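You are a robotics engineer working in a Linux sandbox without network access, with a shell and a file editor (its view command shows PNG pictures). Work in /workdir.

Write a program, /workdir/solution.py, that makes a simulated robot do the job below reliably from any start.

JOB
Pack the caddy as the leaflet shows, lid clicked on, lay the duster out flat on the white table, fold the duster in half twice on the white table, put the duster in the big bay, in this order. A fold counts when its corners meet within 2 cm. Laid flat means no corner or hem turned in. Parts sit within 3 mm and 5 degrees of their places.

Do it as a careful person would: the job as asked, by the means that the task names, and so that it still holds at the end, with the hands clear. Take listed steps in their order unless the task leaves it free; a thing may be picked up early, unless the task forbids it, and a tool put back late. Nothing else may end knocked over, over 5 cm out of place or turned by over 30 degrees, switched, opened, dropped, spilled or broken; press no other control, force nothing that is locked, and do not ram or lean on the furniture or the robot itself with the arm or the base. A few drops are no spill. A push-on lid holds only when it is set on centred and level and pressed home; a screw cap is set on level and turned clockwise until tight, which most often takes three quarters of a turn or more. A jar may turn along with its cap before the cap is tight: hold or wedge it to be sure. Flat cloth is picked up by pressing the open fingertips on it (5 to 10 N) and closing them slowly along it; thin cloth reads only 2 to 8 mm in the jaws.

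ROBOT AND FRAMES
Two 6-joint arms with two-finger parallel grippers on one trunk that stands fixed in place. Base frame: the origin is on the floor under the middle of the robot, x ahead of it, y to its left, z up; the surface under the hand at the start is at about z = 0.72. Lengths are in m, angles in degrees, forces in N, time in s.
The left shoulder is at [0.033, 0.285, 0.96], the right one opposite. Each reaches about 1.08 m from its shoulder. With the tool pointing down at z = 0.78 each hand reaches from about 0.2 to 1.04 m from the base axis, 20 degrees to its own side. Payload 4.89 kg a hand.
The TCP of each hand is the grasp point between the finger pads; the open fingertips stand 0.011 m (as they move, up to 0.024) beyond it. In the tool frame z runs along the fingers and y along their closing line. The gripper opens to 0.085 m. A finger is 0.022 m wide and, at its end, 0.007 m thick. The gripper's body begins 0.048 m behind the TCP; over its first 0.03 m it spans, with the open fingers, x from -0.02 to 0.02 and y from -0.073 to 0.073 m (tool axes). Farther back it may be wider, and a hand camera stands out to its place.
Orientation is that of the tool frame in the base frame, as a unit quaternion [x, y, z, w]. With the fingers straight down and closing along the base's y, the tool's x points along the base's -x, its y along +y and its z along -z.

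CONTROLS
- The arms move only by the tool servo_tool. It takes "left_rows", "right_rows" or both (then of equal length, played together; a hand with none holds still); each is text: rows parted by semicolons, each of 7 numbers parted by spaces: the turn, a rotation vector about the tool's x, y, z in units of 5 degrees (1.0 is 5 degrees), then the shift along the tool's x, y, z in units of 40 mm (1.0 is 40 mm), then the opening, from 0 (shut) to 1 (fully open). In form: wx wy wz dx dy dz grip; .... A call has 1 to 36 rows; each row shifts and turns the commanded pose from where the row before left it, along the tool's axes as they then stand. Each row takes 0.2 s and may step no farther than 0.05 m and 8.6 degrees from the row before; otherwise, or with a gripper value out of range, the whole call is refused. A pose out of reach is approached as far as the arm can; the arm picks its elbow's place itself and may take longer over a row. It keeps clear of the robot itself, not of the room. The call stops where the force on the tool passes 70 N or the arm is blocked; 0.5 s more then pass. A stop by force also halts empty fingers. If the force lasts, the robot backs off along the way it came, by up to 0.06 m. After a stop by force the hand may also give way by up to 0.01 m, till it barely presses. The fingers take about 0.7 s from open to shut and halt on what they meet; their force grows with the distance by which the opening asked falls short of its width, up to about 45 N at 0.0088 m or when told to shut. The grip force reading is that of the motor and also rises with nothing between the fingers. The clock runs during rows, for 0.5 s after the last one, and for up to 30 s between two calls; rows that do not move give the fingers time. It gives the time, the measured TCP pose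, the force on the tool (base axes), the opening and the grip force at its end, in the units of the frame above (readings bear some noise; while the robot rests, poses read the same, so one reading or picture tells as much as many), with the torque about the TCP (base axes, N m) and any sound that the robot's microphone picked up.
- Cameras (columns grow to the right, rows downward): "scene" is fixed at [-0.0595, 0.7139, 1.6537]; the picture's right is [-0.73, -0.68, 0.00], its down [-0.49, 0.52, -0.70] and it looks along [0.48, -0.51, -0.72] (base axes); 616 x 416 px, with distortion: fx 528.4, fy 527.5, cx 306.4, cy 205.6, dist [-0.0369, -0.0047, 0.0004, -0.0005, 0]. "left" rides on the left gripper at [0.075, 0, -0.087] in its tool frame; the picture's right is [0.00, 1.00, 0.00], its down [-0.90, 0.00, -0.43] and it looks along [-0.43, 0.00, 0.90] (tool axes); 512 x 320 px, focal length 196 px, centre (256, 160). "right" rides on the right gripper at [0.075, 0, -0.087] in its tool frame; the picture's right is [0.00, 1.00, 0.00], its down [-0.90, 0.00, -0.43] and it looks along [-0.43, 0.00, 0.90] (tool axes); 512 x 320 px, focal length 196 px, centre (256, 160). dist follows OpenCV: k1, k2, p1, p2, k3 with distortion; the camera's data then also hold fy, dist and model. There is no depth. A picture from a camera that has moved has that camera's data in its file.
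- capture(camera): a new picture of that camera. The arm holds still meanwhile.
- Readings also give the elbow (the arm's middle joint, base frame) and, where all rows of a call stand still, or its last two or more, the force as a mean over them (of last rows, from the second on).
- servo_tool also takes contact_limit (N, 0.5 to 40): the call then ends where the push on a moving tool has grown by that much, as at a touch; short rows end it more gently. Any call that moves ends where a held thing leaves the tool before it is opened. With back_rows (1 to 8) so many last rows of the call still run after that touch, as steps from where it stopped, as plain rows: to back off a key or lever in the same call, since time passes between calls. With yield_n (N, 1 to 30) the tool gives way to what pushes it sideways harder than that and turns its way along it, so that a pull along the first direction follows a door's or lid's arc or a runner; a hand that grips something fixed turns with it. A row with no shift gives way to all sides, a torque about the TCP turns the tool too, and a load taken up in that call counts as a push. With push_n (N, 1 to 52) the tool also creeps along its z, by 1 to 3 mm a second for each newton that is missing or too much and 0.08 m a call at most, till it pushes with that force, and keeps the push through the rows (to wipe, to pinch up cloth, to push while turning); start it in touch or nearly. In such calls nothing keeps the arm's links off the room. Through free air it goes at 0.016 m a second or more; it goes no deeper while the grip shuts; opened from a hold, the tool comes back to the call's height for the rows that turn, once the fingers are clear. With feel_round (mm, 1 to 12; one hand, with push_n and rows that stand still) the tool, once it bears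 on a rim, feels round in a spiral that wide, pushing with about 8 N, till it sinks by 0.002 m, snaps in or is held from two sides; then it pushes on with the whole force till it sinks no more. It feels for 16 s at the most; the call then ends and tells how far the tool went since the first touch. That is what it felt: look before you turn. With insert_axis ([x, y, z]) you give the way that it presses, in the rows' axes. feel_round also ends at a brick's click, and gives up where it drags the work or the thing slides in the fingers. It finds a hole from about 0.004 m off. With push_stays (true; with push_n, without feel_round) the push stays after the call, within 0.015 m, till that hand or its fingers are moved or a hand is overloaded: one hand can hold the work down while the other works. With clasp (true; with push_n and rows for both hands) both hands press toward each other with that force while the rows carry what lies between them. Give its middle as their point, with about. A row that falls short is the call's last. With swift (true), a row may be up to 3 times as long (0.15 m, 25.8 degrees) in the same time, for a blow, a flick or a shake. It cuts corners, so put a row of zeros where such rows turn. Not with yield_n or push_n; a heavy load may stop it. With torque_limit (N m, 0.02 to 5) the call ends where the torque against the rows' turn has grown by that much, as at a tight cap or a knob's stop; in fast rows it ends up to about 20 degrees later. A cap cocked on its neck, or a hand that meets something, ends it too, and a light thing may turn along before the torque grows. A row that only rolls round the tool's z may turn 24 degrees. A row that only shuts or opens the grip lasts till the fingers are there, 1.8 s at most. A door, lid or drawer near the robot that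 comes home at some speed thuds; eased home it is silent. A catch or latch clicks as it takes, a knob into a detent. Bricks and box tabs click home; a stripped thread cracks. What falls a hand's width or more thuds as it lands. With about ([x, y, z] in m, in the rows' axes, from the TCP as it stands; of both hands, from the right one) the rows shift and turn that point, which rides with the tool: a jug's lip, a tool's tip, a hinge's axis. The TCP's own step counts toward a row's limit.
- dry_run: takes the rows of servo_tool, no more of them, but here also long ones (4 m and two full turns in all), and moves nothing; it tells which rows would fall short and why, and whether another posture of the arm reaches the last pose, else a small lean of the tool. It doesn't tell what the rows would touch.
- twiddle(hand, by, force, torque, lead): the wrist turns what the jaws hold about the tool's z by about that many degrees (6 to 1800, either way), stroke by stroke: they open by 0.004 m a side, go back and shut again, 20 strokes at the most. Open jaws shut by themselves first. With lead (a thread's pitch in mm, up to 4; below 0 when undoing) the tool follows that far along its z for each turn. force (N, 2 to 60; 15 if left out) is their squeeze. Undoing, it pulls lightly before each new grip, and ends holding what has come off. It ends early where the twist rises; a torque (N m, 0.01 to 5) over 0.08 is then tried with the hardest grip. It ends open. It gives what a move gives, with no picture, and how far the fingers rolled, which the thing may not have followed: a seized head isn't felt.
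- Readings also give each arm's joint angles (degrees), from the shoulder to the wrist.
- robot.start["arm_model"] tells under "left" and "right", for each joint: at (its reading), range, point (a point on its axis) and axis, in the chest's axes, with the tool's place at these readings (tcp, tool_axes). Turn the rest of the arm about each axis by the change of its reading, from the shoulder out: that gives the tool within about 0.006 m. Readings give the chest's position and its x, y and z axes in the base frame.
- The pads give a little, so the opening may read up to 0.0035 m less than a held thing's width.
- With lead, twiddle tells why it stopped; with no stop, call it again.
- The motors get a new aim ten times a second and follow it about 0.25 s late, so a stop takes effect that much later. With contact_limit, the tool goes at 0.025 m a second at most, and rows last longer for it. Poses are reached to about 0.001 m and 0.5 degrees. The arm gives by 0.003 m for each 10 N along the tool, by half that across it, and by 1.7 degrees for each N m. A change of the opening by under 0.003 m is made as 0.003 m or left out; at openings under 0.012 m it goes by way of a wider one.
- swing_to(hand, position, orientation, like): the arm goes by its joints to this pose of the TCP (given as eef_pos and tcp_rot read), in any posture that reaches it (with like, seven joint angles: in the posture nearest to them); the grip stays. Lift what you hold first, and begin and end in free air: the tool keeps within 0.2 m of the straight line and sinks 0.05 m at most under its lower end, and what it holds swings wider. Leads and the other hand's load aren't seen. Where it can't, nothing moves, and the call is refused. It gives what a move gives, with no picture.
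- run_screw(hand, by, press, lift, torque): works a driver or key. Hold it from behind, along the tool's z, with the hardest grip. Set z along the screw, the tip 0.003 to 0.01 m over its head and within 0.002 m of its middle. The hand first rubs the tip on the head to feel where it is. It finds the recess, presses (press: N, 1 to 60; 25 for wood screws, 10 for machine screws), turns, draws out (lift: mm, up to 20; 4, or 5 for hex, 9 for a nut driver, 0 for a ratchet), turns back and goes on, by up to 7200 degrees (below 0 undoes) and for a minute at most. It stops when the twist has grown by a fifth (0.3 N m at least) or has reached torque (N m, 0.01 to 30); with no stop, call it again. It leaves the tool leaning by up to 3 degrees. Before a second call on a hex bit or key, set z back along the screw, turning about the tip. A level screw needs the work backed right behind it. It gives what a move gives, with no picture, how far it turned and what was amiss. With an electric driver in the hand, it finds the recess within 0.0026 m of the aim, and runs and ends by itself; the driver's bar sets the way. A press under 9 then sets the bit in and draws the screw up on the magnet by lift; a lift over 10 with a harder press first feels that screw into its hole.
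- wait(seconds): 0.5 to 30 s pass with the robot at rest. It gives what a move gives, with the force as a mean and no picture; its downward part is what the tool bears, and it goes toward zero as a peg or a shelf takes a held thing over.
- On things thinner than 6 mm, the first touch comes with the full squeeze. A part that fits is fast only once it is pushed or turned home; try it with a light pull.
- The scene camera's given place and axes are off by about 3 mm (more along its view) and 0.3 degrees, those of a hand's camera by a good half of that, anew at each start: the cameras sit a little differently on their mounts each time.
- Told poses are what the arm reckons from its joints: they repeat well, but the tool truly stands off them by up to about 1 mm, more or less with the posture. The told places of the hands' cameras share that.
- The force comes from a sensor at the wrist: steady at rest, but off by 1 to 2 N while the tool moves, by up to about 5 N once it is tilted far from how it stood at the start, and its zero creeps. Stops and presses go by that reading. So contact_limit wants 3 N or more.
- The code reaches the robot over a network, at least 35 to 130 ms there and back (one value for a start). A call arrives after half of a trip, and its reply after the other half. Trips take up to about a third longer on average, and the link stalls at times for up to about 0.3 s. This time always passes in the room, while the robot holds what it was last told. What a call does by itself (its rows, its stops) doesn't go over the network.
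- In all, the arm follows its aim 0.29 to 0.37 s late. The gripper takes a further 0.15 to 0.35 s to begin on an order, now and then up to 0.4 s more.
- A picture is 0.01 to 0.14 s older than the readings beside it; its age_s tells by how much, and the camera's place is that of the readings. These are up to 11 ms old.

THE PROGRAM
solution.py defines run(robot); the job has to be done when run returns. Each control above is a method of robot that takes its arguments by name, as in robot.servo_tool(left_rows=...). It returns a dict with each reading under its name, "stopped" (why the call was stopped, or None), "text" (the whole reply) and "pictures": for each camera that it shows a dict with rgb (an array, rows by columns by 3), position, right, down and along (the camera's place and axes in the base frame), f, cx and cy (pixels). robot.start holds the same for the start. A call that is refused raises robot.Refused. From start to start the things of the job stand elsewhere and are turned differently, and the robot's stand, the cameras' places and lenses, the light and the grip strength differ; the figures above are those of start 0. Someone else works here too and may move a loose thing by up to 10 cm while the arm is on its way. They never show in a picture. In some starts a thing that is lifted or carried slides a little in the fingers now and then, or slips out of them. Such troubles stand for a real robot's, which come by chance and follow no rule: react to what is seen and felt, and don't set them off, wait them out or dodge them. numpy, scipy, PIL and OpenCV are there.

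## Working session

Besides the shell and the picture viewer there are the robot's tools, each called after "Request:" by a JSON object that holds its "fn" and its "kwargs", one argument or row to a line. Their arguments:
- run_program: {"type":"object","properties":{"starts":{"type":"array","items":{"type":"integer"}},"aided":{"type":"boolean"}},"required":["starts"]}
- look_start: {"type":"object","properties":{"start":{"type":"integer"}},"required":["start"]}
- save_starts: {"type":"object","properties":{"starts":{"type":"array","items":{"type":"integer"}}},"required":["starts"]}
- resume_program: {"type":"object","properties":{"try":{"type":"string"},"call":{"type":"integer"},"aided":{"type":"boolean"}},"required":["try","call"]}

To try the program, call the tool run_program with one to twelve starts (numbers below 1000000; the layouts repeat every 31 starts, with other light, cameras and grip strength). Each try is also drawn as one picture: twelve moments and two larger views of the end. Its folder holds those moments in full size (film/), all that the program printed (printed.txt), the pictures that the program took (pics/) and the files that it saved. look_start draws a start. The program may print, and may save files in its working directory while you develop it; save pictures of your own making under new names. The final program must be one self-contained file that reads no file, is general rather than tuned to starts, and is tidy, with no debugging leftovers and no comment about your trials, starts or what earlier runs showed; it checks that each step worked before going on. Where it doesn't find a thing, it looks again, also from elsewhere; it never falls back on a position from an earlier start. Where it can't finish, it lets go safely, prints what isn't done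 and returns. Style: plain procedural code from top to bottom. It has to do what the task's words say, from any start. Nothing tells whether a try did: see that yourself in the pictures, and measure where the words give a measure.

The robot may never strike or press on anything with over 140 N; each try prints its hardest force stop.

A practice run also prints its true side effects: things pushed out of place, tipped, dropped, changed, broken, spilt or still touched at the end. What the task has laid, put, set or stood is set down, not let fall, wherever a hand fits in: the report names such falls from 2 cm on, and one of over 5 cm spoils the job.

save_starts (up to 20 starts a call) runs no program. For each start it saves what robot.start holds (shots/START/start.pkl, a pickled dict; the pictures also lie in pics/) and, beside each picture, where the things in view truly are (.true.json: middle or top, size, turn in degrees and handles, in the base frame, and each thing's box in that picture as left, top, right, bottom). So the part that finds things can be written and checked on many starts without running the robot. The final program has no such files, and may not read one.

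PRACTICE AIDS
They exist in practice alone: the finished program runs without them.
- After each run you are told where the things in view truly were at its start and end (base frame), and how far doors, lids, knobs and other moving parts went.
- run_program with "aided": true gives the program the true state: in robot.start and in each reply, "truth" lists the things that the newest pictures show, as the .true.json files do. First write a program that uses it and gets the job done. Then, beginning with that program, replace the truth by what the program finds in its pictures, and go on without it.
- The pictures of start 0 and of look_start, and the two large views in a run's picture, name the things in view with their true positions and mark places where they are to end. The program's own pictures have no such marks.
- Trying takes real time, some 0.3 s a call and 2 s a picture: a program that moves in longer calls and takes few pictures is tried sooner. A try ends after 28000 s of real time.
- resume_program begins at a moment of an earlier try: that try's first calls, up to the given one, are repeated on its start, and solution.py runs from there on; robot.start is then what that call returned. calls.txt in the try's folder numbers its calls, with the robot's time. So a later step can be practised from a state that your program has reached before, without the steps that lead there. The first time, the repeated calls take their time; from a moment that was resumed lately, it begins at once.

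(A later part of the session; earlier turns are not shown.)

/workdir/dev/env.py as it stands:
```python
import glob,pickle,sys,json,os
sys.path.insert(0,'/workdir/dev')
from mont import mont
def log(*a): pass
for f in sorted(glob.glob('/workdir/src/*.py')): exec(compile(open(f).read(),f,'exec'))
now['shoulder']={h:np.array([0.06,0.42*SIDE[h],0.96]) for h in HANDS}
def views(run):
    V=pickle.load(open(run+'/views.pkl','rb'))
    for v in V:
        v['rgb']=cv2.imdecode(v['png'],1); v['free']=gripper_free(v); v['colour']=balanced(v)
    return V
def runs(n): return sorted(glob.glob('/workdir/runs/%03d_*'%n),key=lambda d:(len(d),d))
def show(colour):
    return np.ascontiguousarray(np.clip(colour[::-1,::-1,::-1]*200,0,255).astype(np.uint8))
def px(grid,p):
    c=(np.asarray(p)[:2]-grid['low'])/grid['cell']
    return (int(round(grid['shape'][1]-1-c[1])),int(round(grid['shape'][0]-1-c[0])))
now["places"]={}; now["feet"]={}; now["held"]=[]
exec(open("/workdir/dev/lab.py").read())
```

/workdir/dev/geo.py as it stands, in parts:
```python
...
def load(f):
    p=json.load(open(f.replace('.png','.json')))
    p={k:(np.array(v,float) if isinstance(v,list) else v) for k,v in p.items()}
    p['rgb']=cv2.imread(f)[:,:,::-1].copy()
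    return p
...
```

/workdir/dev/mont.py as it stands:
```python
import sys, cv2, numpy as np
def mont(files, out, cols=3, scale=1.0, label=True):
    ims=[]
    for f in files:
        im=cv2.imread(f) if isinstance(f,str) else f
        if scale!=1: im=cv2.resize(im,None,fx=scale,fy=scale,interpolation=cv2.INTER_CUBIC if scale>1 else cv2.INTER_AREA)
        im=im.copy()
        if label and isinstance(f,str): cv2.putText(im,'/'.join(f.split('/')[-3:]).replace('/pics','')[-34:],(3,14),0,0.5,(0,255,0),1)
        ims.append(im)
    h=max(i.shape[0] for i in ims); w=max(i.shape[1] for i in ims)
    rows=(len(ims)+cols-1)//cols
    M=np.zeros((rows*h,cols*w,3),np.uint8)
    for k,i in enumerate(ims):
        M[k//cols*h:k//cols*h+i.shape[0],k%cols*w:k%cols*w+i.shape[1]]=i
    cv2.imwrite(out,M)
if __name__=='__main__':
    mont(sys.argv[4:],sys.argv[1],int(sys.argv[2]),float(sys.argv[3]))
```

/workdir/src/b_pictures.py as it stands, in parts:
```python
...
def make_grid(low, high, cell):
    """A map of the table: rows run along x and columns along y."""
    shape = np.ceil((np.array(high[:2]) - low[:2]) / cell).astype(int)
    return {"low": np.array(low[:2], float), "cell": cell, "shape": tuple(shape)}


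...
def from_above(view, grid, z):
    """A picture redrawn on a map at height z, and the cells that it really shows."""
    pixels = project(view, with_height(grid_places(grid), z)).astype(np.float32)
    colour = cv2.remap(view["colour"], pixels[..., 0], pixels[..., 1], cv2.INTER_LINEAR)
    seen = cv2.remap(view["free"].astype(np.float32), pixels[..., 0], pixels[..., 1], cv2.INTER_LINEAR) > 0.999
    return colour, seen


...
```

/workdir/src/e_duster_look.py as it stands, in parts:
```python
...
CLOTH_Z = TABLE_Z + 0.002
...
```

```bash
cd /workdir; cat src/a_motion.py; cat src/e_duster_look.py; cat dev/wrap.py
```

```text
"""Pack the polishing caddy, then lay out the duster, fold it twice and put it in the big bay."""
import math

import cv2
import numpy as np
from scipy import ndimage
from scipy.optimize import least_squares
from scipy.spatial.transform import Rotation

HANDS = ("left", "right")
SIDE = {"left": 1.0, "right": -1.0}
TABLE_Z = 0.72
FULL_OPEN = 0.085
CAMERA_ON_TOOL = np.array([0.075, 0.0, -0.087])

# What the program knows: the newest readings, what each hand was last told, and what it has seen.
now = {}


class Trouble(Exception):
    """A step that could not be done."""


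# ---------------------------------------------------------------- geometry
# A pose is [x, y, z, yaw, lean x, lean y]: the TCP, the turn about the fingers' axis (0: closing
# along the base's y), and the degrees by which the fingers point ahead and to the left of down.

def unit(v):
    v = np.asarray(v, float)
    return v / max(np.linalg.norm(v), 1e-12)


def length(v):
    return float(np.linalg.norm(v))


def heading(v):
    return math.degrees(math.atan2(v[1], v[0]))


def toward(degrees):
    return np.array([math.cos(math.radians(degrees)), math.sin(math.radians(degrees))])


def leftward(v):
    return np.array([-v[1], v[0]])


def wrap(angle, period=360.0):
    return (angle + period / 2) % period - period / 2


def turn(vector_in_degrees):
    return Rotation.from_rotvec(vector_in_degrees, degrees=True).as_matrix()


def pose(xy, z, yaw=0.0, lean=(0.0, 0.0)):
    return np.array([xy[0], xy[1], z, yaw, lean[0], lean[1]], float)


def raised(p, by):
    return p + [0, 0, by, 0, 0, 0]


def at_height(p, z):
    return raised(p, z - p[2])


def shifted(p, by):
    return p + [by[0], by[1], 0, 0, 0, 0]


def spun(v, degrees):
    v, (c, s) = np.asarray(v, float), toward(degrees)
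    return np.stack([c * v[..., 0] - s * v[..., 1], s * v[..., 0] + c * v[..., 1]], -1)


def axes(p):
    return turn([p[5], -p[4], 0]) @ turn([0, 0, p[3]]) @ np.diag([-1.0, 1.0, -1.0])


def pose_from_axes(position, frame, near_yaw):
    z = frame[:, 2]
    lean = unit(z[:2]) * math.degrees(math.atan2(length(z[:2]), -z[2]))
    upright = turn([lean[1], -lean[0], 0]).T @ frame
    return pose(position, position[2], near_yaw + wrap(heading(-upright[:, 0]) - near_yaw), lean)


def tip_length(width):
    """How far the fingertips stand beyond the TCP at an opening; they swing on an arc."""
    return math.sqrt(0.057 ** 2 - (width / 2 - 0.006) ** 2) - 0.0327


def tips_pose(xy, z, yaw, lean, gap):
    """The pose that puts the lowest edge of the fingertips at height z over xy."""
    p = pose(xy, z, yaw, lean)
    frame = axes(p)
    p[:3] -= frame[:, 2] * tip_length(gap)
    return raised(p, 0.011 * abs(frame[2, 0]) + (gap / 2 + 0.007) * abs(frame[2, 1]))


def arm_stretch(hand, p):
    """For a pose: how far the wrist is from the shoulder, and the angle of the last joint."""
    frame = axes(p)
    wrist = p[:3] - 0.242 * frame[:, 2] - now["shoulder"][hand]
    offset = math.degrees(math.asin(min(1.0, 0.134 / length(wrist[:2]))))
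    ahead = toward(heading(wrist) + SIDE[hand] * offset)
    across = np.append(leftward(ahead), 0.0)
    link = unit(np.cross(frame[:, 2], across))
    inner = wrist - 0.1 * link
    roll = math.degrees(math.atan2(-link @ frame[:, 1], -link @ frame[:, 0]))
    rough = p[3] - heading(ahead)
    return math.hypot(inner[:2] @ ahead, inner[2]), rough + wrap(roll - rough)


def reachable(hand, p):
    stretch, roll = arm_stretch(hand, p)
    return 0.165 < stretch < 0.805 and abs(roll) < 168


def outward(hand, p):
    return unit(p[:2] - now["shoulder"][hand][:2])


def leaned_to_reach(hand, p):
    """The pose, with the fingers pointing away from the shoulder or toward it as far as is needed to reach it."""
    way = outward(hand, p) * (1 if arm_stretch(hand, p)[0] > 0.5 else -1)
    for extra in range(0, 46, 3):
        leaned = np.concatenate([p[:4], p[4:] + extra * way])
        if 0.16 < arm_stretch(hand, leaned)[0] < 0.8:
            break
    return leaned


def level_poses(hand, xy, z, yaw, gap, lean=(0.0, 0.0), stroke=(0.0, 0.0), most=35):
    """The poses that have both fingertips level over xy and stay in reach through a stroke, the most upright first."""
    for extra in sorted(range(-most, most + 1, 5), key=abs):
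        p = tips_pose(xy, z, yaw, np.array(lean) + toward(yaw) * extra, gap)
        if reachable(hand, p) and reachable(hand, shifted(p, stroke)):
            yield p


def level_pose(*arguments):
    return next(level_poses(*arguments), None)


def rest_pose(hand):
    return pose([0.45, 0.45 if hand == "left" else -0.57], 1.08)


# ---------------------------------------------------------------- moving

def note(reply):
    now.update({key: value for key, value in reply.items() if key != "pictures"})
    now["clicks"] += sum(sound in line for line in reply.get("text", "").splitlines() if line.startswith("heard")
                         for sound in ("snap", "click"))
    return reply


def where(hand):
    frame = Rotation.from_quat(now[hand + "_tcp_rot"]).as_matrix()
    return pose_from_axes(np.array(now[hand + "_eef_pos"]), frame, now["yaw"][hand])


def tips(hand):
    p = where(hand)
    return p[:3] + axes(p)[:, 2] * tip_length(width(hand))


def width(hand):
    return now[hand + "_grip_width"]


def force(hand):
    return np.array(now[hand + "_force"])


def row_text(a, b, opening):
    frame = axes(a)
    spin = Rotation.from_matrix(frame.T @ axes(b)).as_rotvec(degrees=True) / 5
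    shift = frame.T @ (b[:3] - a[:3]) / 0.04
    return " ".join("%.5f" % v for v in (*spin, *shift, min(1.0, max(0.0, opening / FULL_OPEN))))


def play(robot, paths, **options):
    """Play, for each hand, a list of (pose, opening), one a row. Gives why it stopped, or None."""
    count = len(next(iter(paths.values())))
    last = {hand: where(hand) for hand in paths}
    for first in range(0, count, 36):
        rows = {}
        for hand, path in paths.items():
            texts = []
            for p, opening in path[first:first + 36]:
                texts.append(row_text(last[hand], p, opening))
                last[hand], now["opening"][hand] = p, opening
            rows[hand + "_rows"] = ";".join(texts)
        reply = note(robot.servo_tool(**rows, **options))
        for hand in paths:
            now["yaw"][hand] = (now["yaw"][hand] + last[hand][3]) / 2
            now["yaw"][hand] = where(hand)[3]
        if reply["stopped"]:
            return reply["stopped"]
    return None


def move(robot, routes, speed=0.22, rest=0, opening=None, **options):
    """Move the hands together through their lists of poses, with a soft start and end."""
    routes = {hand: np.vstack([where(hand), route]) for hand, route in routes.items()}
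    cost = np.zeros(len(next(iter(routes.values()))) - 1)
    for route in routes.values():
        legs = np.diff(route, axis=0)
        turning = np.abs(legs[:, 3]) + np.linalg.norm(legs[:, 4:], axis=1)
        cost = np.maximum(cost, np.maximum(np.linalg.norm(legs[:, :3], axis=1) / (0.2 * speed), turning / 8.3))
    marks = np.concatenate([[0.0], np.cumsum(cost + 1e-6)])
    strides = np.ones(max(1, math.ceil(marks[-1])))
    if marks[-1] > 2:
        strides = np.concatenate([[0.5], strides[1:], [0.5]])
    times = np.cumsum(np.concatenate([strides, np.zeros(rest)])) / strides.sum() * marks[-1]
    paths = {}
    for hand, route in routes.items():
        gap = now["opening"][hand] if opening is None else opening
        paths[hand] = [(p, gap) for p in np.stack([np.interp(times, marks, c) for c in route.T], 1)]
    return play(robot, paths, **options)


def miss(hand, p):
    """How far the hand is from a pose, with 1 degree counted as 1 mm."""
    error = where(hand) - p
    return max(length(error[:3]), length(error[3:]) / 1000)


def go(robot, routes, within=0.008, **options):
    """Move through free air and make sure that the hands got there."""
    stopped = move(robot, routes, **options)
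    if stopped and "left the tool" in stopped and min(now["opening"][hand] for hand in routes) > 0.004:
        stopped = move(robot, routes, **options)
    ends = {hand: np.atleast_2d(route)[-1] for hand, route in routes.items()}
    if not stopped and any(miss(hand, end) > within - 0.002 for hand, end in ends.items()):
        stopped = move(robot, ends, **{**options, "rest": 1})
    if stopped or any(miss(hand, end) > within for hand, end in ends.items()):
        raise Trouble("the arm did not get where it was sent" + (" (%s)" % stopped if stopped else ""))


def set_jaws(robot, hands, opening, rows=1, **options):
    paths = {}
    for hand in hands:
        gaps = np.linspace(min(width(hand), FULL_OPEN), opening, rows + 1)[1:]
        paths[hand] = [(where(hand), gap) for gap in gaps]
    return play(robot, paths, **options)


def begin(robot):
    now.clear()
    now.update({"clicks": 0, "places": {}, "feet": {}, "in holder": {"brush", "stick"}, "packed": [], "jaws off": 0.0, "felt": 0.0,
                "spine": np.zeros(2), "last way": np.zeros(2)})
    note(robot.start)
    now["mount"] = {hand: np.zeros(6) for hand in HANDS}
    now["yaw"] = {hand: 0.0 for hand in HANDS}
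    now["opening"] = {hand: FULL_OPEN for hand in HANDS}
    chest = np.array(robot.start["chest position"])
    now["shoulder"] = {hand: chest + [0.06, 0.42 * SIDE[hand], 0.0] for hand in HANDS}


# ---------------------------------------------------------------- seeing the duster

DUSTER_SIDE = 0.33
CLOTH_Z = TABLE_Z + 0.002


def yellowness(colour):
    """About 0 on the table and 1 on the duster."""
    red, green, blue = np.moveaxis(colour, -1, 0)
    depth = (green - blue) / (green + blue + 0.05)
    hue = (red - green) / np.maximum(red - blue, 0.02)
    return np.clip(depth / 0.6, 0, 1) * np.clip((0.5 - hue) / 0.1, 0, 1)


def duster_outline(views, middle, half=0.36, z=CLOTH_Z, enough=0.4):
    """The duster's outline on the table as points 1 mm apart, anticlockwise; None if it does not show."""
    grid = make_grid(middle - half, middle + half, 0.001)
    least, seen = np.ones(grid["shape"], np.float32), np.zeros(grid["shape"], bool)
    for view in views:
        colour, shown = from_above(view, grid, z)
        least = np.where(shown, np.minimum(least, yellowness(colour)), least)
        seen |= shown
    mask = (cv2.GaussianBlur(least * seen, (0, 0), 1.0) > enough).astype(np.uint8)
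    contours = cv2.findContours(mask, cv2.RETR_EXTERNAL, cv2.CHAIN_APPROX_NONE)[0]
    if not contours or max(map(cv2.contourArea, contours)) < 5000:
        return None
    contour = max(contours, key=cv2.contourArea)
    points = ndimage.gaussian_filter1d(grid_places(grid, contour[:, 0, ::-1]), 1.5, axis=0, mode="wrap")
    points = points if signed_area(points) > 0 else points[::-1]
    closed = np.vstack([points, points[:1]])
    run = np.concatenate([[0], np.cumsum(np.linalg.norm(np.diff(closed, axis=0), axis=1))])
    return np.stack([np.interp(np.arange(0, run[-1], 0.001), run, c) for c in closed.T], 1)


def signed_area(points):
    following = np.roll(points, -1, axis=0)
    return 0.5 * float(np.sum(points[:, 0] * following[:, 1] - points[:, 1] * following[:, 0]))


def fit_line(points):
    """A line's middle, its direction from the first point to the last, and the worst misfit."""
    middle = points.mean(0)
    direction = np.linalg.svd(points - middle, full_matrices=False)[2][0]
    direction = direction * np.sign(direction @ (points[-1] - points[0]))
    return middle, direction, float(np.abs((points - middle) @ leftward(direction)).max())


def crossing(a, along_a, b, along_b):
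    return a + along_a * ((b - a) @ leftward(along_b)) / (along_a @ leftward(along_b))


def outline_corners(outline):
    """The outline's points that jut out, each with its angle, its bluntness and its two hems."""
    count = len(outline)
    before, after = np.roll(outline, 16, axis=0) - outline, np.roll(outline, -16, axis=0) - outline
    angles = np.degrees(np.arctan2(after[:, 0] * before[:, 1] - after[:, 1] * before[:, 0], (after * before).sum(1))) % 360
    corners = []
    for i in np.flatnonzero((angles == ndimage.minimum_filter1d(angles, 25, mode="wrap")) & (angles < 150)):
        sides = [outline[(i + way * np.arange(min(320, count // 2))) % count] for way in (1, -1)]
        lines = [fit_line(side[4:28]) for side in sides]
        angle = (heading(lines[1][1]) - heading(lines[0][1])) % 360
        if not 15 < angle < 160:
            continue
        tip = crossing(*lines[0][:2], *lines[1][:2])
        hems = [next((n for n in range(20, len(side), 5) if fit_line(side[4:n])[2] > 0.0025), len(side)) / 1000 for side in sides]
        corners.append({"index": i, "point": outline[i], "tip": tip, "angle": angle, "out": -unit(lines[0][1] + lines[1][1]),
                        "blunt": float(np.linalg.norm(outline - tip, axis=1).min()), "crooked": max(lines[0][2], lines[1][2]),
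                        "hems": hems, "ways": [lines[0][1], lines[1][1]]})
    return corners


def fit_sheet(outline):
    """The four-sided figure that the outline follows, and how far the cloth falls short of it."""
    box = cv2.boxPoints(cv2.minAreaRect(outline.astype(np.float32))).astype(float)
    corners = box if signed_area(box) > 0 else box[::-1]
    for band in (0.03, 0.012, 0.006):
        lines = []
        for a, b in zip(corners, np.roll(corners, -1, axis=0)):
            along, across = (outline - a) @ unit(b - a) / length(b - a), (outline - a) @ leftward(unit(b - a))
            near = (along > 0.1) & (along < 0.9) & (np.abs(across) < band)
            lines.append(fit_line(outline[near][np.argsort(along[near])])[:2] if near.sum() > 30 else (a, unit(b - a)))
        fitted = np.array([crossing(*lines[i - 1], *lines[i]) for i in range(4)])
        if np.abs(fitted - corners).max() < 0.04:
            corners = fitted
    following = np.roll(corners, -1, axis=0)
    hems = [a + np.linspace(0.15, 0.85, 30)[:, None] * (b - a) for a, b in zip(corners, following)]
    return {"corners": corners, "middle": corners.mean(0), "sides": np.linalg.norm(following - corners, axis=1),
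            "area": signed_area(outline), "outline": outline,
            "tips": np.array([outline[np.argmax(outline @ out)] + 0.003 * out for out in map(unit, corners - corners.mean(0))]),
            "corner gaps": np.array([np.linalg.norm(outline - c, axis=1).min() for c in corners]),
            "hem gaps": np.array([np.linalg.norm(outline[:, None] - hem, axis=2).min(0).max() for hem in hems])}


# ---- development only
import pickle, traceback, time as _time
_log = open('log.txt', 'w')
_views = []
TRUTH = {}
TN = {'tin': 'little wax tin', 'lid': 'red wax lid', 'cork': 'cork block', 'brush': 'wax brush', 'stick': 'dark filler stick', 'caddy': 'polishing caddy', 'holder': 'brush holder'}
def log(*a):
    print(*[np.round(x, 4).tolist() if isinstance(x, np.ndarray) else (round(x, 4) if isinstance(x, float) else x) for x in a], file=_log, flush=True)
def print_(*a):
    log('PRINT', *a); print(*a)
def log_lay(lay):
    _views[-1]['lay'] = lay
    log('LAY', len(_views) - 1, np.array(lay.get('note', 0), float), 'cost', lay['cost'], 'way', lay['way'], 'spin', lay['spin'], *lay['poses'].values())
def true_skew(sheet):
    if 'duster' not in TRUTH: return 0.0
    K = np.array(TRUTH['duster']['own_corners'])[:, :2]
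    K = K[[np.argmin(np.linalg.norm(K - c, axis=1)) for c in sheet['corners']]]
    return np.array([length(K[0] - K[2]), length(K[1] - K[3])])
class Logged:
    def __init__(self, robot):
        self.robot = robot; self.start = robot.start; self.Refused = robot.Refused; self.n = 0
        for t in robot.start.get('truth', []): TRUTH[t['name']] = t
    def __getattr__(self, name):
        def call(**kw):
            r = getattr(self.robot, name)(**kw)
            self.n += 1
            for t in r.get('truth', []): TRUTH[t['name']] = t
            who = '<'.join(f.name for f in traceback.extract_stack()[-2:-7:-1] if f.name not in ('play', 'move', 'go', 'run', '<module>', '_run', 'snap'))
            if name == 'dry_run':
                log('#%d' % self.n, 'dry', r['text'].replace('\n', ' | ')[:260])
            elif name == 'capture':
                d = [t for t in r.get('truth', []) if t['name'] == 'duster']
                log('#%d' % self.n, 'capture', len(_views), kw['camera'], who, *([d[0]['own_corners'], d[0]['lies_open'], d[0]['top_z']] if d else []))
            else:
                s = ''
                for h in HANDS:
                    if h + '_rows' in kw or (name != 'servo_tool' and h + '_eef_pos' in r):
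                        if h + '_eef_pos' not in r: continue
                        p = pose_from_axes(np.array(r[h + '_eef_pos']), Rotation.from_quat(r[h + '_tcp_rot']).as_matrix(), 0)
                        s += ' %s%d[%.4f %.4f %.4f|%.1f %.1f %.1f] F%s w%.4f' % (h[0].upper(), kw.get(h + '_rows', '').count(';') + 1, *p, r[h + '_force'], r[h + '_grip_width'])
                        if 'press' in who or 'pinch' in who or 'smooth' in who: s += ' T%s' % r[h + '_torque']
                if 'duster' in TRUTH and not any(f.name == 'pack_caddy' for f in traceback.extract_stack()) and 'overhead' not in who: s += '\n   K ' + str(np.round(np.array(TRUTH['duster']['own_corners']) * 1000).astype(int).tolist())
                extra = [l for l in r['text'].split('\n') if not l.startswith(('clock', 'left_', 'right_', 'chest', 'left joints', 'right joints', 'stops so far'))]
                log('#%d' % self.n, r.get('clock'), who, {k: v for k, v in kw.items() if not k.endswith('_rows')} or '', s, *extra)
            return r
        return call
_snap = snap
def snap(robot, hand):
    v = _snap(robot, hand)
    _views.append({**{k: x for k, x in v.items() if k not in ('colour', 'free', 'rgb')}, 'png': cv2.imencode('.png', v['rgb'])[1], 'truth': dict(TRUTH), 'call': robot.n,
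                   'who': [f.name for f in traceback.extract_stack()[-2:-7:-1]]})
    return v
_run = run
def run(robot):
    try:
        _run(Logged(robot))
    except Exception:
        log(traceback.format_exc()); print(traceback.format_exc().splitlines()[-1][:200])
    finally:
        pickle.dump(_views, open('views.pkl', 'wb'))
```

```bash
cd /workdir; python3 - <<'E'
import json
t=json.load(open('shots/3/pics/000_scene.true.json'))
for x in (t if isinstance(t,list) else t.get('things',t)):
    if x['name']=='duster': print(x)
E
cat dev/vl.py dev/vq.py; cat dev/sm
```

```text
{'name': 'duster', 'centre': [0.675, -0.049, 0.745], 'corners': [[0.725, -0.161, 0.721], [0.76, -0.107, 0.726], [0.594, 0.073, 0.725], [0.574, 0.031, 0.728]], 'top_z': 0.795, 'own_corners': [[0.736, -0.051, 0.721], [0.725, -0.161, 0.721], [0.719, -0.049, 0.765], [0.594, 0.073, 0.725]], 'lies_open': 0.18, 'box': [402, 167, 441, 231]}
from env import *
# before/after of each lay in the flat stage: vl.py run scale starts...
n=int(sys.argv[1]); sc=float(sys.argv[2]); rows=[]
for d in runs(n):
    if len(sys.argv)>3 and d.split('start')[1] not in sys.argv[3:]: continue
    ims=[]; V=views(d); after=False
    for i,v in enumerate(V):
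        if 'duster' not in v['truth'] or 'look_at_duster' not in v['who']: continue
        if i+1<len(V) and 'look_at_duster' in V[i+1]['who'] and V[i+1]['call']-v['call']<=3 and 'lay' not in v: continue
        t=v['truth']['duster']
        if 'measure_sheet' in v['who']: last=True
        else: last=False
        if 'lay' not in v and not last: continue
        c=np.array(t['centre'][:2]); g=make_grid(c-[0.21,0.23],c+[0.21,0.23],0.001)
        im=show(from_above(v,g,CLOTH_Z)[0])
        for k in t['own_corners']: cv2.circle(im,px(g,k),6,(0,0,255) if k[2]<0.7235 else (255,0,255),2)
        if 'lay' in v:
            for h,gr in v['lay']['grips'].items(): cv2.line(im,px(g,gr['at']),px(g,gr['at']+gr['out']*gr['gap']),(255,0,0) if h=='left' else (0,120,0),4)
            cv2.putText(im,'%s'%heading(v['lay']['way']).__round__(),(2,410),0,0.9,(0,0,0),2)
        cv2.putText(im,'%s.%d %.2f'%(d.split('start')[1],i,t['lies_open']),(2,24),0,0.9,(0,0,0),2)
        ims.append(im)
        if last: break
    if ims: rows.append(ims)
w=min(int(3.3/sc),max(map(len,rows))); rows=[r[k:k+w] for r in rows for k in range(0,len(r),w)]
mont([r[i] if i<len(r) else np.zeros_like(rows[0][0]) for r in rows for i in range(w)],'/workdir/view/a.png',w,sc)
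from env import *
# wrist views by caller: vq.py run who zoom starts...
n=int(sys.argv[1]); ims=[]; z=float(sys.argv[3])
for d in runs(n):
    s=d.split('start')[1]
    if len(sys.argv)>4 and s not in sys.argv[4:]: continue
    V=views(d)
    for i,v in enumerate(V):
        if sys.argv[2] in v['who'][:4] and v['truth']['duster']['lies_open']<0.4 and i>20:
            a=v['rgb'][:,:,::-1].copy()
            for c in v['truth']['duster']['own_corners']: cv2.circle(a,tuple(np.round(project(v,np.array(c))).astype(int).tolist()),2,(0,0,255),1)
            w,h=int(168/z),int(126/z); cy=int(np.clip(165,h,320-h))
            im=cv2.resize(np.ascontiguousarray(a[cy-h:cy+h,256-w:256+w]),(336,252),interpolation=cv2.INTER_CUBIC)
            cv2.putText(im,'%s.%d %s %s'%(s,i,v['hand'][0],v['who'][0]),(2,18),0,0.6,(0,0,255),2); ims.append(im)
mont(ims[:25],'/workdir/view/a.png',int(os.environ.get('C',4)),1.0)
#!/bin/bash
# sm run [starts] : short summary of the cloth part
r=$1; shift
for d in runs/${r}_start*; do s=${d##*start}; if [ $# -gt 0 ] && [[ " $* " != *" $s "* ]]; then continue; fi
python3 - $d <<'P'
import sys,re
d=sys.argv[1]; L=open(d+'/log.txt').read().split('\n'); o=[]; fold=False; clock=0
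for l in L:
    w=l.split()
    if not w: continue
    if w[0][0]=='#' and re.match(r'[\d.]+$',w[1]): clock=float(w[1])
    if w[0]=='PARAMS': o.append(' '.join(w[1:])+' |')
    elif w[0]=='SPOT': o.append('@%d'%clock)
    elif w[0]=='SHEET':
        a=[eval(x) for x in re.findall(r'\[[^\]]*\]',l)]; ar=float(w[1]); fold=False
        o.append('%d'%(ar*100)+('(s%d c%d h%d)'%(max(abs(x-.33) for x in a[0])*1000,max(a[1])*1000,max(a[2])*1000) if ar>.955 else ''))
    elif w[0]=='UNCURL': o.append('u%s:%s>%s'%(w[1],w[4],w[5]))
    elif w[0]=='IRON': o.append('i%d'%(float(w[-1])*1000))
    elif w[0]=='TROUBLE': o.append('!'+' '.join(w[2:5]))
    elif w[0]=='VERDICT': o.append('V:'+''.join(w[1:]))
    elif w[0]=='LAY' and not fold: o.append('>' if l.count('[')>3 else '.')
    elif w[0]=='MEET':
        fold=True; a=eval(re.search(r'\[[^\]]*\]',l).group()); o.append('\n    %s %s'%(w[1],a[:2] if w[1]=='fold1' else a[-1] if w[1] not in('flat','square') else 'D%d '%(a[-1]-a[-2])+''.join(w[8:12])))
    elif w[0]=='PINCH' and (fold or float(w[-1])<0.0013): o.append('%s%.1f'%(w[1][0],float(w[-1])*1000))
print(d.split('start')[1],' '.join(o).replace('\n    ',' || '),'@%d'%clock)
P
done
```

```bash
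cd /workdir; for s in 310 320; do grep -n -i -E "force.*(70|passed|over)|stopped" runs/057_start$s/log.txt | grep -v -i "contact_limit" | cut -c1-420 | head -5; echo; done; grep -h -i -o -E "stopped[^|]{0,80}" runs/057_start*/log.txt | sed -E 's/[0-9.]+/N/g' | sort | uniq -c | sort -rn | head
```

```text
102:   K [[237, -346, 1069], [272, -393, 758], [241, -195, 751], [233, -198, 1053]] stopped in row 5 (right hand): the force on the tool changed by as much as was asked; the commanded pose now lies on the row's line, as far along as the tool got
103:SPAN 0.1473 0.1552 stopped in row 5 (right hand): the force on the tool changed by as much as was asked; the commanded pose now lies on the row's line, as far along as the tool got
229:   K [[646, -466, 721], [632, -144, 722], [328, -133, 732], [372, -460, 724]] stopped in row 2 (right hand): the held thing left the tool; the commanded pose is now the measured one
350:   K [[275, -431, 732], [251, -110, 743], [575, -86, 724], [594, -417, 721]] stopped in row 2 (right hand): the held thing left the tool; the commanded pose is now the measured one
409:   K [[273, -430, 733], [251, -112, 734], [571, -88, 721], [591, -414, 721]] stopped in row 7 (right hand): the force on the tool passed its limit at 70 N (the readings are from after the stop); the commanded pose is now the measured one

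104:   K [[896, -130, 769], [865, -321, 788], [878, -365, 989], [902, -108, 1036]] stopped in row 6 (right hand): the force on the tool changed by as much as was asked; the commanded pose now lies on the row's line, as far along as the tool got
105:SPAN 0.1806 0.1928 stopped in row 6 (right hand): the force on the tool changed by as much as was asked; the commanded pose now lies on the row's line, as far along as the tool got
138:   K [[718, -159, 721], [609, -344, 723], [441, -388, 722], [460, -110, 723]] stopped in row 2 (right hand): the held thing left the tool; the commanded pose is now the measured one
184:   K [[306, -73, 1043], [319, -105, 795], [357, -283, 776], [285, -330, 1046]] stopped in row 5 (left hand): the force on the tool changed by as much as was asked; the commanded pose now lies on the row's line, as far along as the tool got
185:SPAN 0.2425 0.2485 stopped in row 5 (left hand): the force on the tool changed by as much as was asked; the commanded pose now lies on the row's line, as far along as the tool got

     39 stopped in row N (right hand): the held thing left the tool; the commanded pose is now 
     16 stopped in row N (left hand): the held thing left the tool; the commanded pose is now t
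     16 stopped in row N (left hand): the force on the tool changed by as much as was asked; t
     14 stopped in row N (left hand): the force on the tool changed by as much as was asked; th
     10 stopped in row N (right hand): the force on the tool changed by as much as was asked; t
      8 stopped in row N (right hand): the force on the tool changed by as much as was asked; 
      3 stopped in row N (right hand): the force on the tool passed its limit at N N (the read
```

```bash
cd /workdir; for s in 310 320; do grep -n -B3 -A2 "passed its limit" runs/057_start$s/log.txt | grep -v "^[0-9]*.   K" | cut -c1-330; echo; done; grep -h -B1 "held thing left" runs/057_start31[0-3]/log.txt | grep "^#" | cut -c1-200 | head -8
```

```text
407-SHARE right 0.0512 0.0001 0.6585 [-5.2, -2.4, 22.8]
408-#217 390.7 in_turns<uncurl<with_either_hand<settle_tips {'push_n': 12, 'push_stays': True}  R7[0.2810 -0.1413 0.7457|48.5 0.0 0.0] F[-1.0, 0.1, 1.0] w0.0252
410-SHARE right 0.0252 0.0001 -0.0178 [-0.8, 0.1, 0.9]
411-#218 393.2 in_turns<uncurl<with_either_hand<settle_tips {'push_n': 12, 'push_stays': True}  R9[0.2703 -0.1308 0.7398|48.5 0.8 -0.6] F[1.7, -3.2, 14.1] w0.0584

337-#175 330.4 square_up<lay_out_flat {'push_n': 8, 'push_stays': True}  L5[0.7009 -0.1157 0.7449|-40.1 0.2 0.2] F[-2.2, 0.6, 9.4] w0.0000
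339-#176 332.4 square_up<lay_out_flat {'push_n': 8, 'push_stays': True}  R5[0.4327 -0.3644 0.7453|8.1 -0.3 -0.3] F[0.2, -0.1, 1.3] w0.0000
341-#177 334.2 square_up<lay_out_flat {'push_n': 8}  R6[0.4249 -0.3718 0.7449|8.1 -0.1 -0.2] F[2.2, 1.6, 7.6] w0.0000
--
356-#186 354.9 square_up<lay_out_flat {'push_n': 8, 'push_stays': True}  L5[0.7009 -0.1165 0.7449|-39.9 0.0 0.0] F[-2.8, 1.3, 9.1] w0.0000
358-#187 356.9 square_up<lay_out_flat {'push_n': 8, 'push_stays': True}  R5[0.4237 -0.3698 0.7452|7.8 0.0 -0.2] F[0.9, 0.1, 0.4] w0.0000
360-#188 358.8 square_up<lay_out_flat {'push_n': 8}  R6[0.4173 -0.3744 0.7459|7.9 -0.1 -0.1] F[-1.9, 1.1, -0.6] w0.0000

#120 212.4 stroke_flat<with_either_hand   R2[0.3762 -0.1541 0.7788|88.9 -0.6 -0.2] F[-0.5, 0.3, 0.2] w0.0840
#185 326.8 uncurl<with_either_hand   R2[0.2841 -0.1357 0.7863|49.2 -0.1 0.3] F[0.1, -0.3, -0.1] w0.0576
#247 437.9 pinch<take_hold<fold_in_half   L2[0.3615 -0.1078 0.7460|-88.5 -0.3 -0.0] F[0.9, -0.5, 0.4] w0.0128 T[0.1, 0.05, -0.01] R2[0.3714 -0.3920 0.7480|-88.5 -0.5 -0.0] F[0.3, 0.3, -0.2] w0.0136 T[
#281 499.3 in_turns<pinch<take_hold<fold_in_half {'push_n': 12, 'push_stays': True}  R5[0.3809 -0.2741 0.7464|0.8 5.8 0.2] F[0.5, 0.6, 1.1] w0.0228 T[-0.02, 0.06, -0.01]
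#297 532.5 undo_pleat<fold_in_half   L2[0.4968 -0.2976 0.7908|-179.3 -11.5 -0.5] F[1.3, -0.3, -1.9] w0.0728 R2[0.3831 -0.3053 0.7919|0.6 6.7 0.3] F[0.3, -0.2, 0.1] w0.0732
#331 597.9 undo_pleat<fold_in_half   L2[0.4953 -0.3061 0.7836|179.2 -11.1 0.2] F[-0.2, -1.1, -1.1] w0.0853 R2[0.3803 -0.3056 0.7878|-1.0 5.7 0.2] F[0.0, -0.5, -0.3] w0.0853
#352 638.2 in_turns<pinch<take_hold<fold_in_half {'push_n': 12, 'push_stays': True}  R5[0.3787 -0.2815 0.7455|-5.4 5.8 -0.2] F[-0.6, 0.2, 1.4] w0.0352 T[-0.02, -0.06, -0.01]
#135 257.6 stroke_flat<with_either_hand   R2[0.6783 -0.2551 0.7783|-89.5 1.5 -0.2] F[0.2, 0.2, -0.6] w0.0812
```

```bash
cd /workdir; sed -n '331,343p;352,362p' runs/057_start320/log.txt | cut -c1-260; sed -n '402,409p' runs/057_start310/log.txt | cut -c1-260; ls runs/057_start320; grep -n -E "^ *(176|187|188)\b" runs/057_start320/calls.txt | cut -c1-600
```

```text
#172 dry every row is in reach
SQUARE 0.0155
#173 327.0 square_up<lay_out_flat   L19[0.7007 -0.1156 0.8032|-40.0 0.2 -0.1] F[-0.6, -0.3, 0.3] w0.0000 R19[0.4332 -0.3643 0.8022|8.7 0.2 0.0] F[0.0, 0.7, 0.3] w0.0000
   K [[410, -61, 721], [735, -93, 731], [729, -401, 725], [399, -393, 721]]
#174 328.7 square_up<lay_out_flat   L5[0.7007 -0.1155 0.7518|-40.0 0.2 -0.1] F[-0.5, -0.3, 0.0] w0.0000 R5[0.4305 -0.3634 0.7516|8.7 0.2 0.0] F[0.3, 0.4, -0.6] w0.0000
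   K [[410, -61, 721], [735, -93, 731], [729, -401, 725], [399, -393, 721]]
#175 330.4 square_up<lay_out_flat {'push_n': 8, 'push_stays': True}  L5[0.7009 -0.1157 0.7449|-40.1 0.2 0.2] F[-2.2, 0.6, 9.4] w0.0000
   K [[410, -61, 721], [735, -93, 731], [729, -401, 725], [399, -393, 721]]
#176 332.4 square_up<lay_out_flat {'push_n': 8, 'push_stays': True}  R5[0.4327 -0.3644 0.7453|8.1 -0.3 -0.3] F[0.2, -0.1, 1.3] w0.0000
   K [[410, -61, 721], [735, -93, 731], [729, -401, 725], [397, -393, 721]] stopped in row 5 (right hand): the force on the tool passed its limit at 70 N (the readings are from after the stop); the commanded pose is now the measured one
#177 334.2 square_up<lay_out_flat {'push_n': 8}  R6[0.4249 -0.3718 0.7449|8.1 -0.1 -0.2] F[2.2, 1.6, 7.6] w0.0000
   K [[409, -64, 721], [735, -93, 731], [725, -410, 721], [389, -400, 721]]
#178 335.4 square_up<lay_out_flat   L2[0.7009 -0.1153 0.7939|-40.1 0.2 0.2] F[-0.2, -0.9, -0.1] w0.0000 R2[0.4240 -0.3721 0.7930|8.1 -0.1 -0.2] F[1.1, 0.6, -1.4] w0.0000
#184 351.5 square_up<lay_out_flat   L19[0.7013 -0.1165 0.8040|-39.9 -0.1 -0.3] F[-0.4, -0.4, 0.9] w0.0000 R19[0.4222 -0.3696 0.8024|8.4 -0.3 0.3] F[0.4, 0.9, 0.5] w0.0000
   K [[408, -64, 721], [734, -93, 731], [725, -411, 722], [390, -399, 721]]
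#185 353.2 square_up<lay_out_flat   L5[0.7000 -0.1157 0.7517|-39.9 0.3 0.0] F[-0.1, -0.9, 0.0] w0.0000 R5[0.4226 -0.3700 0.7522|7.9 0.1 -0.2] F[0.8, 0.6, 0.2] w0.0000
   K [[408, -64, 721], [734, -93, 731], [725, -411, 722], [390, -399, 721]]
#186 354.9 square_up<lay_out_flat {'push_n': 8, 'push_stays': True}  L5[0.7009 -0.1165 0.7449|-39.9 0.0 0.0] F[-2.8, 1.3, 9.1] w0.0000
   K [[408, -64, 721], [735, -94, 731], [725, -411, 722], [390, -399, 721]]
#187 356.9 square_up<lay_out_flat {'push_n': 8, 'push_stays': True}  R5[0.4237 -0.3698 0.7452|7.8 0.0 -0.2] F[0.9, 0.1, 0.4] w0.0000
   K [[408, -64, 721], [735, -94, 731], [725, -411, 722], [389, -398, 721]] stopped in row 5 (right hand): the force on the tool passed its limit at 70 N (the readings are from after the stop); the commanded pose is now the measured one
#188 358.8 square_up<lay_out_flat {'push_n': 8}  R6[0.4173 -0.3744 0.7459|7.9 -0.1 -0.1] F[-1.9, 1.1, -0.6] w0.0000
   K [[408, -64, 721], [735, -94, 731], [723, -413, 721], [386, -398, 721]]
#189 359.9 square_up<lay_out_flat   L2[0.7007 -0.1163 0.7940|-39.9 0.1 -0.0] F[-0.1, -0.1, -0.4] w0.0000 R2[0.4171 -0.3743 0.7923|7.8 0.1 -0.2] F[1.0, 0.1, -0.7] w0.0000
   K [[273, -431, 733], [246, -111, 736], [571, -88, 722], [593, -414, 721]]
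#215 386.7 press_evenly<uncurl   R5[0.2757 -0.1381 0.7489|48.9 0.1 0.2] F[-0.2, 0.0, 0.1] w0.0504 T[0.0, -0.02, 0.01]
   K [[273, -431, 733], [243, -110, 732], [571, -88, 722], [593, -414, 721]]
#216 388.6 press_evenly<uncurl<with_either_hand<settle_tips {'push_n': 12, 'push_stays': True}  R6[0.2752 -0.1364 0.7417|48.5 0.2 -0.1] F[-5.4, -2.4, 22.9] w0.0512 T[0.06, 0.27, 0.05]
   K [[273, -431, 733], [240, -110, 724], [571, -88, 721], [593, -414, 721]]
SHARE right 0.0512 0.0001 0.6585 [-5.2, -2.4, 22.8]
#217 390.7 in_turns<uncurl<with_either_hand<settle_tips {'push_n': 12, 'push_stays': True}  R7[0.2810 -0.1413 0.7457|48.5 0.0 0.0] F[-1.0, 0.1, 1.0] w0.0252
   K [[273, -430, 733], [251, -112, 734], [571, -88, 721], [591, -414, 721]] stopped in row 7 (right hand): the force on the tool passed its limit at 70 N (the readings are from after the stop); the commanded pose is now the measured one
calls.txt
film
film.png
log.txt
pics
printed.txt
solution.py
views.pkl
176:176 332.4 s servo_tool
187:187 356.9 s servo_tool
188:188 358.8 s servo_tool
```

```bash
cd /workdir/dev; cat env.py | head -60; cat > vf.py <<'E'
from env import *
# states after fold 2 / bay: vf.py run starts...
n=int(sys.argv[1]); ims=[]
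for d in runs(n):
    s=d.split('start')[1]
    if len(sys.argv)>2 and s not in sys.argv[2:]: continue
    V=views(d)
    for i,v in enumerate(V):
        if 'duster' not in v['truth']: continue
        t=v['truth']['duster']; k=np.array(t['own_corners'])
        if 'measure_sheet' in v['who'] and t['lies_open']<0.36 and 'measure_sheet' in V[i-1]['who']:
            c=np.array(t['centre'][:2]); g=make_grid(c-0.125,c+0.125,0.0006)
            im=show(from_above(v,g,CLOTH_Z+0.002)[0])
            for q in k: cv2.circle(im,px(g,q),3,(0,0,255),1)
            cv2.putText(im,'%s.%d %d'%(s,i,1000*np.linalg.norm(k[:,None]-k,axis=2).max()),(2,20),0,0.7,(0,0,0),2)
            ims.append(im)
mont(ims,'/workdir/view/a.png',3,1.0)
E
python3 vf.py 57
```

```text
import glob,pickle,sys,json,os
sys.path.insert(0,'/workdir/dev')
from mont import mont
def log(*a): pass
for f in sorted(glob.glob('/workdir/src/*.py')): exec(compile(open(f).read(),f,'exec'))
now['shoulder']={h:np.array([0.06,0.42*SIDE[h],0.96]) for h in HANDS}
def views(run):
    V=pickle.load(open(run+'/views.pkl','rb'))
    for v in V:
        v['rgb']=cv2.imdecode(v['png'],1); v['free']=gripper_free(v); v['colour']=balanced(v)
    return V
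def runs(n): return sorted(glob.glob('/workdir/runs/%03d_*'%n),key=lambda d:(len(d),d))
def show(colour):
    return np.ascontiguousarray(np.clip(colour[::-1,::-1,::-1]*200,0,255).astype(np.uint8))
def px(grid,p):
    c=(np.asarray(p)[:2]-grid['low'])/grid['cell']
    return (int(round(grid['shape'][1]-1-c[1])),int(round(grid['shape'][0]-1-c[0])))
now["places"]={}; now["feet"]={}; now["held"]=[]
exec(open("/workdir/dev/lab.py").read())
```

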